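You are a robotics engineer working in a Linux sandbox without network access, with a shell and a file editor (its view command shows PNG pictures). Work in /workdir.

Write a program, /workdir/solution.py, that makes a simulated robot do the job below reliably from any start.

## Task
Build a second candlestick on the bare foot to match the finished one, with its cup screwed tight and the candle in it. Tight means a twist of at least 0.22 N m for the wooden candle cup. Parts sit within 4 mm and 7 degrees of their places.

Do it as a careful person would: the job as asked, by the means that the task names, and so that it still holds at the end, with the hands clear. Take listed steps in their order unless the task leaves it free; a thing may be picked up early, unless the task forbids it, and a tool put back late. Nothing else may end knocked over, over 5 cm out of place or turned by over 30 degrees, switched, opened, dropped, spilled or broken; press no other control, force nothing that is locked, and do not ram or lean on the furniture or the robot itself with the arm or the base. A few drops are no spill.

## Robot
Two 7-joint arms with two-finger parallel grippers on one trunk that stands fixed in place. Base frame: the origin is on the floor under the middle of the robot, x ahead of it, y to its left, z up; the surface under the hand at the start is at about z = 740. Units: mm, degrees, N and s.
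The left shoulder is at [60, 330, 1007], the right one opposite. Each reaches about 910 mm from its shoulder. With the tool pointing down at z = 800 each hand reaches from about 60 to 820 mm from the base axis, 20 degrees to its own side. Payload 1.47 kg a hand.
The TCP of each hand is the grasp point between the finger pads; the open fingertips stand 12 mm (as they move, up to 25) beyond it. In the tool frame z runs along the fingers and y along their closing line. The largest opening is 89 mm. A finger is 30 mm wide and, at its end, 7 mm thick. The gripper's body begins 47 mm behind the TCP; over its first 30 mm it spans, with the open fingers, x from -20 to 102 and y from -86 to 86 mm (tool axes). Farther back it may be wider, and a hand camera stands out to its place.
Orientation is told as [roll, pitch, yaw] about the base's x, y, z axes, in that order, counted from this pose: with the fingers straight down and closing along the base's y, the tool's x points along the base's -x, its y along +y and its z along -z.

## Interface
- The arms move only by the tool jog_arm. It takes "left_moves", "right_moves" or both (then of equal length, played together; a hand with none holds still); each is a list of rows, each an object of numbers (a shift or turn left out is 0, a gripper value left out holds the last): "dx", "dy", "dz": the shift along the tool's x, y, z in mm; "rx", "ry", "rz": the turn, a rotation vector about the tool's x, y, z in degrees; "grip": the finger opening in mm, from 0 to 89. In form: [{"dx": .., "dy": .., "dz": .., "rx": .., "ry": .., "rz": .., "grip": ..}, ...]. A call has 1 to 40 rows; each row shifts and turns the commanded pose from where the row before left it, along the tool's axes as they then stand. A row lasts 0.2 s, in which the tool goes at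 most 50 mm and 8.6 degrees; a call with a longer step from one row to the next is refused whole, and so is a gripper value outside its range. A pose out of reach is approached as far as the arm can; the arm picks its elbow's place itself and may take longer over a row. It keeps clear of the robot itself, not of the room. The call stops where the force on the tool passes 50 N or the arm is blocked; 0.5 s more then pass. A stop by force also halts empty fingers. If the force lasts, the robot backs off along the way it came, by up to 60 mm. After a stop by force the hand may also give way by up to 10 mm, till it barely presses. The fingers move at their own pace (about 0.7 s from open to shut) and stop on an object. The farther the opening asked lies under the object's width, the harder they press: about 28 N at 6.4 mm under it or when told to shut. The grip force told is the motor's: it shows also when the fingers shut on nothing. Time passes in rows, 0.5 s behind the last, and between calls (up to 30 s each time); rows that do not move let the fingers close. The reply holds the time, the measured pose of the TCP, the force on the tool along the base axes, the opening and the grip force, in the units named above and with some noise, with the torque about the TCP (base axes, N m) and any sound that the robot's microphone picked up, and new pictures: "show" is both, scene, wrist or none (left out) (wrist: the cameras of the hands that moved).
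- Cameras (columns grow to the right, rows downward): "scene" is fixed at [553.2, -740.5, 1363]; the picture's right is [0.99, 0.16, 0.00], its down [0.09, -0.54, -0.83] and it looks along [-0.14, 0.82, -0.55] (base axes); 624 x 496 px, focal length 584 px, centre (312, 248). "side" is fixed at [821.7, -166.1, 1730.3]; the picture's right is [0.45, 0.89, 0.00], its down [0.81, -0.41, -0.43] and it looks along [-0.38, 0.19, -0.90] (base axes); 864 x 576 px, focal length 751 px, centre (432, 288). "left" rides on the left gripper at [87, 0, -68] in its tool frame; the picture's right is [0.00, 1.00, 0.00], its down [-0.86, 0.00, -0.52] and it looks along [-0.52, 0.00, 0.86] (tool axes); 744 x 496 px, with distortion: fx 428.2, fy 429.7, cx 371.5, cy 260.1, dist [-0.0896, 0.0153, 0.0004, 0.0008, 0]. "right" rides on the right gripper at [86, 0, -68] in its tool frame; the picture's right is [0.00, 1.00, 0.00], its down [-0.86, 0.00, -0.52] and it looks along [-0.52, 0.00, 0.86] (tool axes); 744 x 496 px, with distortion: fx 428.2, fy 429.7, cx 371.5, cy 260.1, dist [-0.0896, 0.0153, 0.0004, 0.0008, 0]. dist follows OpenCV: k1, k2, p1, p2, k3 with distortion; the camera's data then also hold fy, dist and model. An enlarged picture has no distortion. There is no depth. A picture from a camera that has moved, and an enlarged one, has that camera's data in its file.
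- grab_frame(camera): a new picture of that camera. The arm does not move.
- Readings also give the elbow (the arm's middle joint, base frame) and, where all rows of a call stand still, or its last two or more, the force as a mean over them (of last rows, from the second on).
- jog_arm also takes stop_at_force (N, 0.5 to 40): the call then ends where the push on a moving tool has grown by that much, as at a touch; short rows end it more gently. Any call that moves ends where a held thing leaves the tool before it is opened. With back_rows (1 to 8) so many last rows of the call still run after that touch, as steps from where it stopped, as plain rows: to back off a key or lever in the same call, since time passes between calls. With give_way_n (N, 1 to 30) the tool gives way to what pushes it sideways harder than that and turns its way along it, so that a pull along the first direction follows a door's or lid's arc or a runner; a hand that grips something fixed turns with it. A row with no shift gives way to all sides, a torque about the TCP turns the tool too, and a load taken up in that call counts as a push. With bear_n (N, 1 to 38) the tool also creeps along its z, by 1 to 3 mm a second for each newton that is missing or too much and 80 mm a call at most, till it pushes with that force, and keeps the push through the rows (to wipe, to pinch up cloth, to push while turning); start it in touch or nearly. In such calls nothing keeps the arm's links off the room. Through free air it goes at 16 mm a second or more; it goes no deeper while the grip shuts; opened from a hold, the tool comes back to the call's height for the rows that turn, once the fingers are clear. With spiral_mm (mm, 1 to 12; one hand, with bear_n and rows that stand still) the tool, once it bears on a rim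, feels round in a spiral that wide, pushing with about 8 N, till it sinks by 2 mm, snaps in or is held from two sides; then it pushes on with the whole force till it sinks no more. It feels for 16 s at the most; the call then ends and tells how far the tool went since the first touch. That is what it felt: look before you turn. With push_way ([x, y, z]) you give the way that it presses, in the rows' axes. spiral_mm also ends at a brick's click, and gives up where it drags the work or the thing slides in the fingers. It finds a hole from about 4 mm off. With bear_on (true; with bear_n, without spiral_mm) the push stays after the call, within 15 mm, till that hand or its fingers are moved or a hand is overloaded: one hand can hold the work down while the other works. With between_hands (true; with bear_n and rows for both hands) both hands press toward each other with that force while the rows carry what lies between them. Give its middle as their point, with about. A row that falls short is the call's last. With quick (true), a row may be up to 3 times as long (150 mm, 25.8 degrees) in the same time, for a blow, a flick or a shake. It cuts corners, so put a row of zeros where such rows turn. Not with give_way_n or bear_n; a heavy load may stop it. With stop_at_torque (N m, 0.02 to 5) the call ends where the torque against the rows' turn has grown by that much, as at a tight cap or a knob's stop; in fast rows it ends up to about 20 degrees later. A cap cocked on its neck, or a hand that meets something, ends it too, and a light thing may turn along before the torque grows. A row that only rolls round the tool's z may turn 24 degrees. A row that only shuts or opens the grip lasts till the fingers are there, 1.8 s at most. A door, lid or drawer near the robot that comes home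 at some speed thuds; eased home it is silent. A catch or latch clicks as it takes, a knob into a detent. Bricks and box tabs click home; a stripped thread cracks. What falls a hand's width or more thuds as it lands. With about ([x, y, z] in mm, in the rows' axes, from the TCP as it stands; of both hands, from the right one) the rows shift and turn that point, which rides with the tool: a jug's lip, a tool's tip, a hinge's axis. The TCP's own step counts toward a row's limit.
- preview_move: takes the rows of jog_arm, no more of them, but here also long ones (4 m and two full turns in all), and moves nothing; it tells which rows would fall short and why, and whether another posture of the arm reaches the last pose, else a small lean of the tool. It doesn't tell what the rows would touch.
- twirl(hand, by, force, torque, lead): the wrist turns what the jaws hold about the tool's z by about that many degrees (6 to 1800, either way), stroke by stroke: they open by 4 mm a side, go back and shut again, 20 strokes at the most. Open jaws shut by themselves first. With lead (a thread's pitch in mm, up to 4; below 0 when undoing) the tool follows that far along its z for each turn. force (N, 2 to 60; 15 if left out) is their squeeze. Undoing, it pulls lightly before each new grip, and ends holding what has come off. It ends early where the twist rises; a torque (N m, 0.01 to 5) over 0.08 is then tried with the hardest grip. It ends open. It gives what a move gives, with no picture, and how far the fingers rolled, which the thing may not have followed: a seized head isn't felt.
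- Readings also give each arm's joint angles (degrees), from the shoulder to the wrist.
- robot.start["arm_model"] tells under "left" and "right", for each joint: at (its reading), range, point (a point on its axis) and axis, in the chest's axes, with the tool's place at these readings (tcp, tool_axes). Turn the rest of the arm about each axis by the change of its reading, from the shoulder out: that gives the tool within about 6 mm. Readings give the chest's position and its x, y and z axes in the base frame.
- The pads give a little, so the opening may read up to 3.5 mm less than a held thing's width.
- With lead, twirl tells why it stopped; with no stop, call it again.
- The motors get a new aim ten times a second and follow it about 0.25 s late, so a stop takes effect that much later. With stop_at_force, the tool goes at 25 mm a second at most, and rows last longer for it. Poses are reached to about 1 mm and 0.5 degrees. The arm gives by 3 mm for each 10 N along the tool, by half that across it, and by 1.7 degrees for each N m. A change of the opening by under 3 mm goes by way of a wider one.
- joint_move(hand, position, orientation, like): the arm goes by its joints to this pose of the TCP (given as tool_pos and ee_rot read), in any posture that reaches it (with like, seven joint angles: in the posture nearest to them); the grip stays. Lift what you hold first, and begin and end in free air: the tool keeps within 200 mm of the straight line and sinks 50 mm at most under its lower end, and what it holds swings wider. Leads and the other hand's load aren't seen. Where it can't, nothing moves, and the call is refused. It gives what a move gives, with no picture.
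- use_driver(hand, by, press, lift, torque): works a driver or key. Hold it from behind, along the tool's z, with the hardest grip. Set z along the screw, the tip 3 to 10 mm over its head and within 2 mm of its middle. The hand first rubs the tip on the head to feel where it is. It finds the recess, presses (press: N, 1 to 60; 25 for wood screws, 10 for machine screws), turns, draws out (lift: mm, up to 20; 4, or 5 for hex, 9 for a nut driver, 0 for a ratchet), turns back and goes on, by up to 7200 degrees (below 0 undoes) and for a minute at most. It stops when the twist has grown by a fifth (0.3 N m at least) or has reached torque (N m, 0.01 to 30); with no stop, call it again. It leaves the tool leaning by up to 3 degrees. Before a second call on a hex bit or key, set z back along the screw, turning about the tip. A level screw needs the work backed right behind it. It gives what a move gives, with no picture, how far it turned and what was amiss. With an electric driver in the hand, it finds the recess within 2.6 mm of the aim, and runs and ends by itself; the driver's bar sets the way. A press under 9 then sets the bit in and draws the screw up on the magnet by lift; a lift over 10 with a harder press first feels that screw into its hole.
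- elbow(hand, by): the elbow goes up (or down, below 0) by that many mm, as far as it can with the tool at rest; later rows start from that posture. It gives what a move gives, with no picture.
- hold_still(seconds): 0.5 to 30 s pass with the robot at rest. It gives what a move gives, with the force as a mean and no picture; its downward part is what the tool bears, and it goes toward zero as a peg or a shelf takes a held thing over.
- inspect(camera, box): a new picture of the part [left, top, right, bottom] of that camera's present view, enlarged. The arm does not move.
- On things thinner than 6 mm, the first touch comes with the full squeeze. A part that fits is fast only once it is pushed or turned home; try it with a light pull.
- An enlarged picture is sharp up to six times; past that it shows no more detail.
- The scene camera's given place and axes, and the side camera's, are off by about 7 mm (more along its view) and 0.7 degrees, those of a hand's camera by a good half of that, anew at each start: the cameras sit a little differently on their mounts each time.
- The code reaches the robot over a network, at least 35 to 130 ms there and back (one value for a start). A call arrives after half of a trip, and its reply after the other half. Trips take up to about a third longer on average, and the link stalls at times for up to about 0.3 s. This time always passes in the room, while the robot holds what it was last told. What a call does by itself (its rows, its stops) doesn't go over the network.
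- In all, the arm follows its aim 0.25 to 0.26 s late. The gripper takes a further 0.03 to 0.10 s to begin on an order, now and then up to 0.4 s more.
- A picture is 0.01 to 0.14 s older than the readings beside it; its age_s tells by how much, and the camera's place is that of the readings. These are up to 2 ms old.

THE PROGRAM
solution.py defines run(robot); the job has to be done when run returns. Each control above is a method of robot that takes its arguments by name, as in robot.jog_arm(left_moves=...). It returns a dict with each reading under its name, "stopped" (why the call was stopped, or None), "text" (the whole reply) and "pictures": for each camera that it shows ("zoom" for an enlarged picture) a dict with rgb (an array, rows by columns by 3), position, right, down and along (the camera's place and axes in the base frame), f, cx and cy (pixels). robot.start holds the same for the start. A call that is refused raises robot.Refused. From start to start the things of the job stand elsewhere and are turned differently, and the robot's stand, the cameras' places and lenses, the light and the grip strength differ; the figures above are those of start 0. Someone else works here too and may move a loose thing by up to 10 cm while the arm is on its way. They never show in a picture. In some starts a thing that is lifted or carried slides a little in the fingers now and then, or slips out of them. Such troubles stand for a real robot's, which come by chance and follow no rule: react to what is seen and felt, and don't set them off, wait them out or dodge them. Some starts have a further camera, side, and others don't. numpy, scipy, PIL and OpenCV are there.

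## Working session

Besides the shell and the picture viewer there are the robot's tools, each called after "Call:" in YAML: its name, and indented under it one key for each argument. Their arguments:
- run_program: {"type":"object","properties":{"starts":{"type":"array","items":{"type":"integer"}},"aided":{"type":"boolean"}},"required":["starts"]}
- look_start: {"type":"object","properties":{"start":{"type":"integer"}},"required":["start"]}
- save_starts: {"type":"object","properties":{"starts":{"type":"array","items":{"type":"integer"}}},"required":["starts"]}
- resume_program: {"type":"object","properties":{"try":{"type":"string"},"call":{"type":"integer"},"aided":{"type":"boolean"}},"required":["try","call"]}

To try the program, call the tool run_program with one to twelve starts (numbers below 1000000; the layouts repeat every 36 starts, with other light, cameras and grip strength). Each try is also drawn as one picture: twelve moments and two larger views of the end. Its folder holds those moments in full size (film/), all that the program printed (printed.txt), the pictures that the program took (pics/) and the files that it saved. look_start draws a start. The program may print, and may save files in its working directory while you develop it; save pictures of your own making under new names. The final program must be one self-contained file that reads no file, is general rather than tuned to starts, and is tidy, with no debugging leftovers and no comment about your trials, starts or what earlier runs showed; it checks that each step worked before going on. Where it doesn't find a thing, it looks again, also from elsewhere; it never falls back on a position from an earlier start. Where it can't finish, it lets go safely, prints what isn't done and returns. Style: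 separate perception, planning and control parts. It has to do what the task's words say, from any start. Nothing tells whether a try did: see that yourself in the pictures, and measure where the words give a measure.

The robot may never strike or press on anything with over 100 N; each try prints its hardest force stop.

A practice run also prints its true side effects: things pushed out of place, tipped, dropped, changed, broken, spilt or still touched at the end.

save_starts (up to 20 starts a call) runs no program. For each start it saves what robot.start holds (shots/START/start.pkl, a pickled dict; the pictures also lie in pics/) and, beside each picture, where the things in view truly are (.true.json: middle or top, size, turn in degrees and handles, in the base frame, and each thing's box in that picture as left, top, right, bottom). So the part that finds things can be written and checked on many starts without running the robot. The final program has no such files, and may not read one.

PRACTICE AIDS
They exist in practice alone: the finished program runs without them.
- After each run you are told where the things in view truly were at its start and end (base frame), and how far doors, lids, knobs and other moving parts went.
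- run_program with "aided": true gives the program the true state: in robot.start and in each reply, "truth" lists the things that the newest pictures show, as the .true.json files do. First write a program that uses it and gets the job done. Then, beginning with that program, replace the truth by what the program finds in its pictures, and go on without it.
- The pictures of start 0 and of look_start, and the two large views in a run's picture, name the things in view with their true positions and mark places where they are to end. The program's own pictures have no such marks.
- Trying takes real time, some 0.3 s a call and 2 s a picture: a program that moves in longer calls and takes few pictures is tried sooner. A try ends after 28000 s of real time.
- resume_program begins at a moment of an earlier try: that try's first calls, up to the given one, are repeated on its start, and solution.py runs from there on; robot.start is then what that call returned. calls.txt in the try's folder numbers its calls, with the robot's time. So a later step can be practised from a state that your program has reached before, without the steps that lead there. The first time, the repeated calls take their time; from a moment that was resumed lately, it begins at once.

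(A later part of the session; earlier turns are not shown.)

View /workdir/my/ends.png

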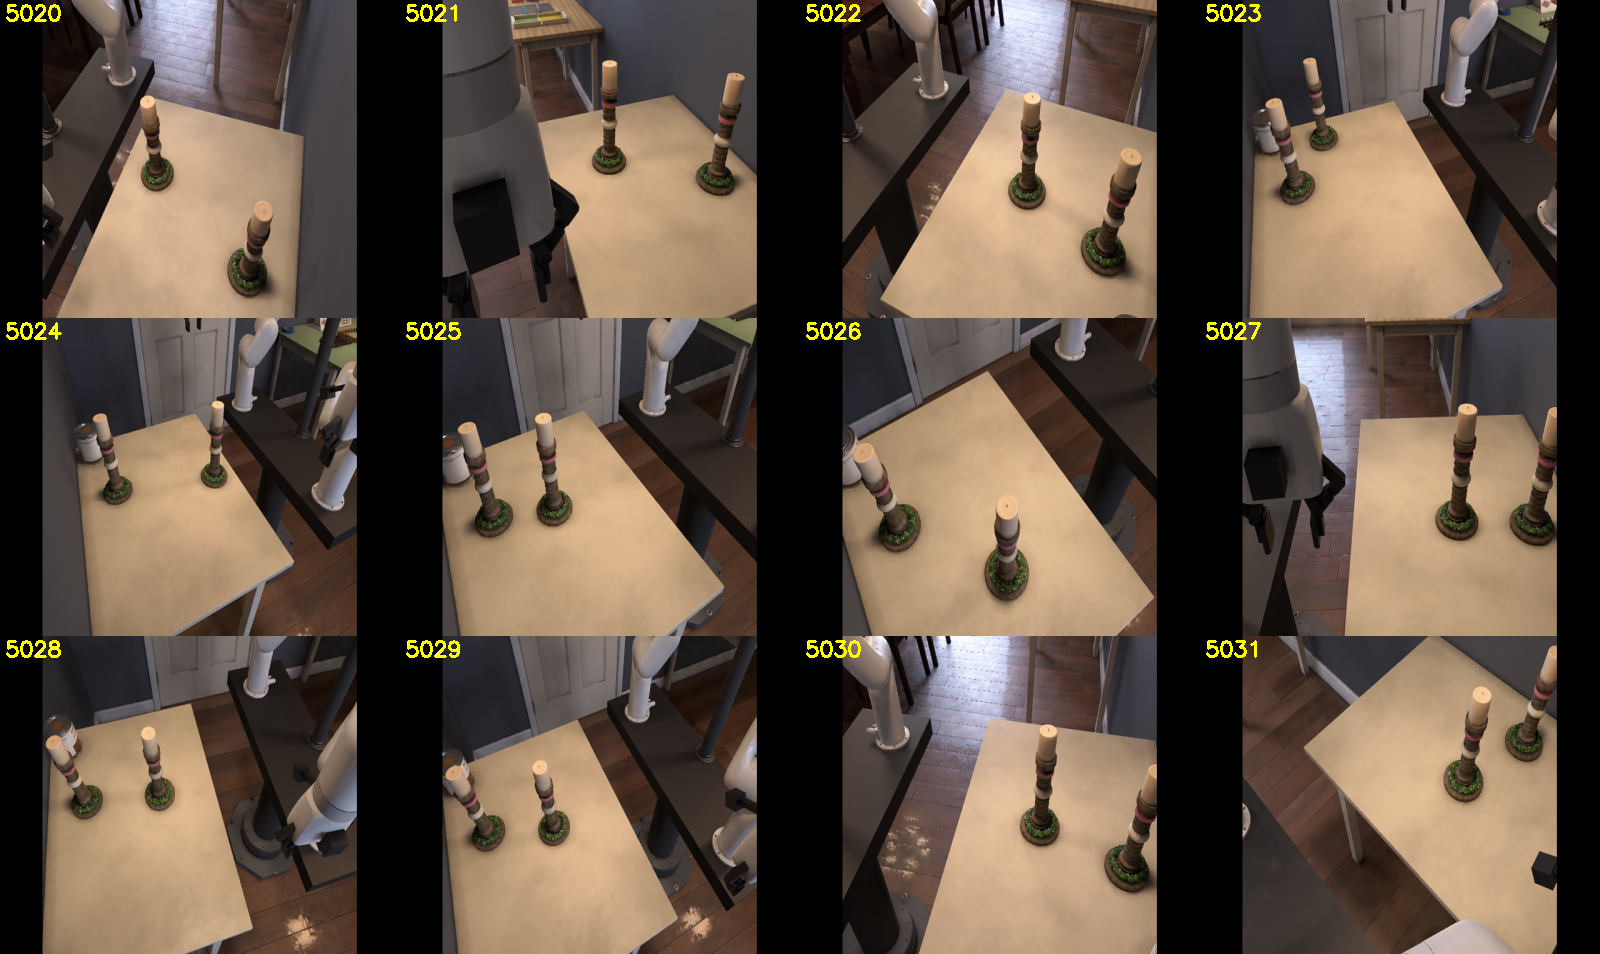

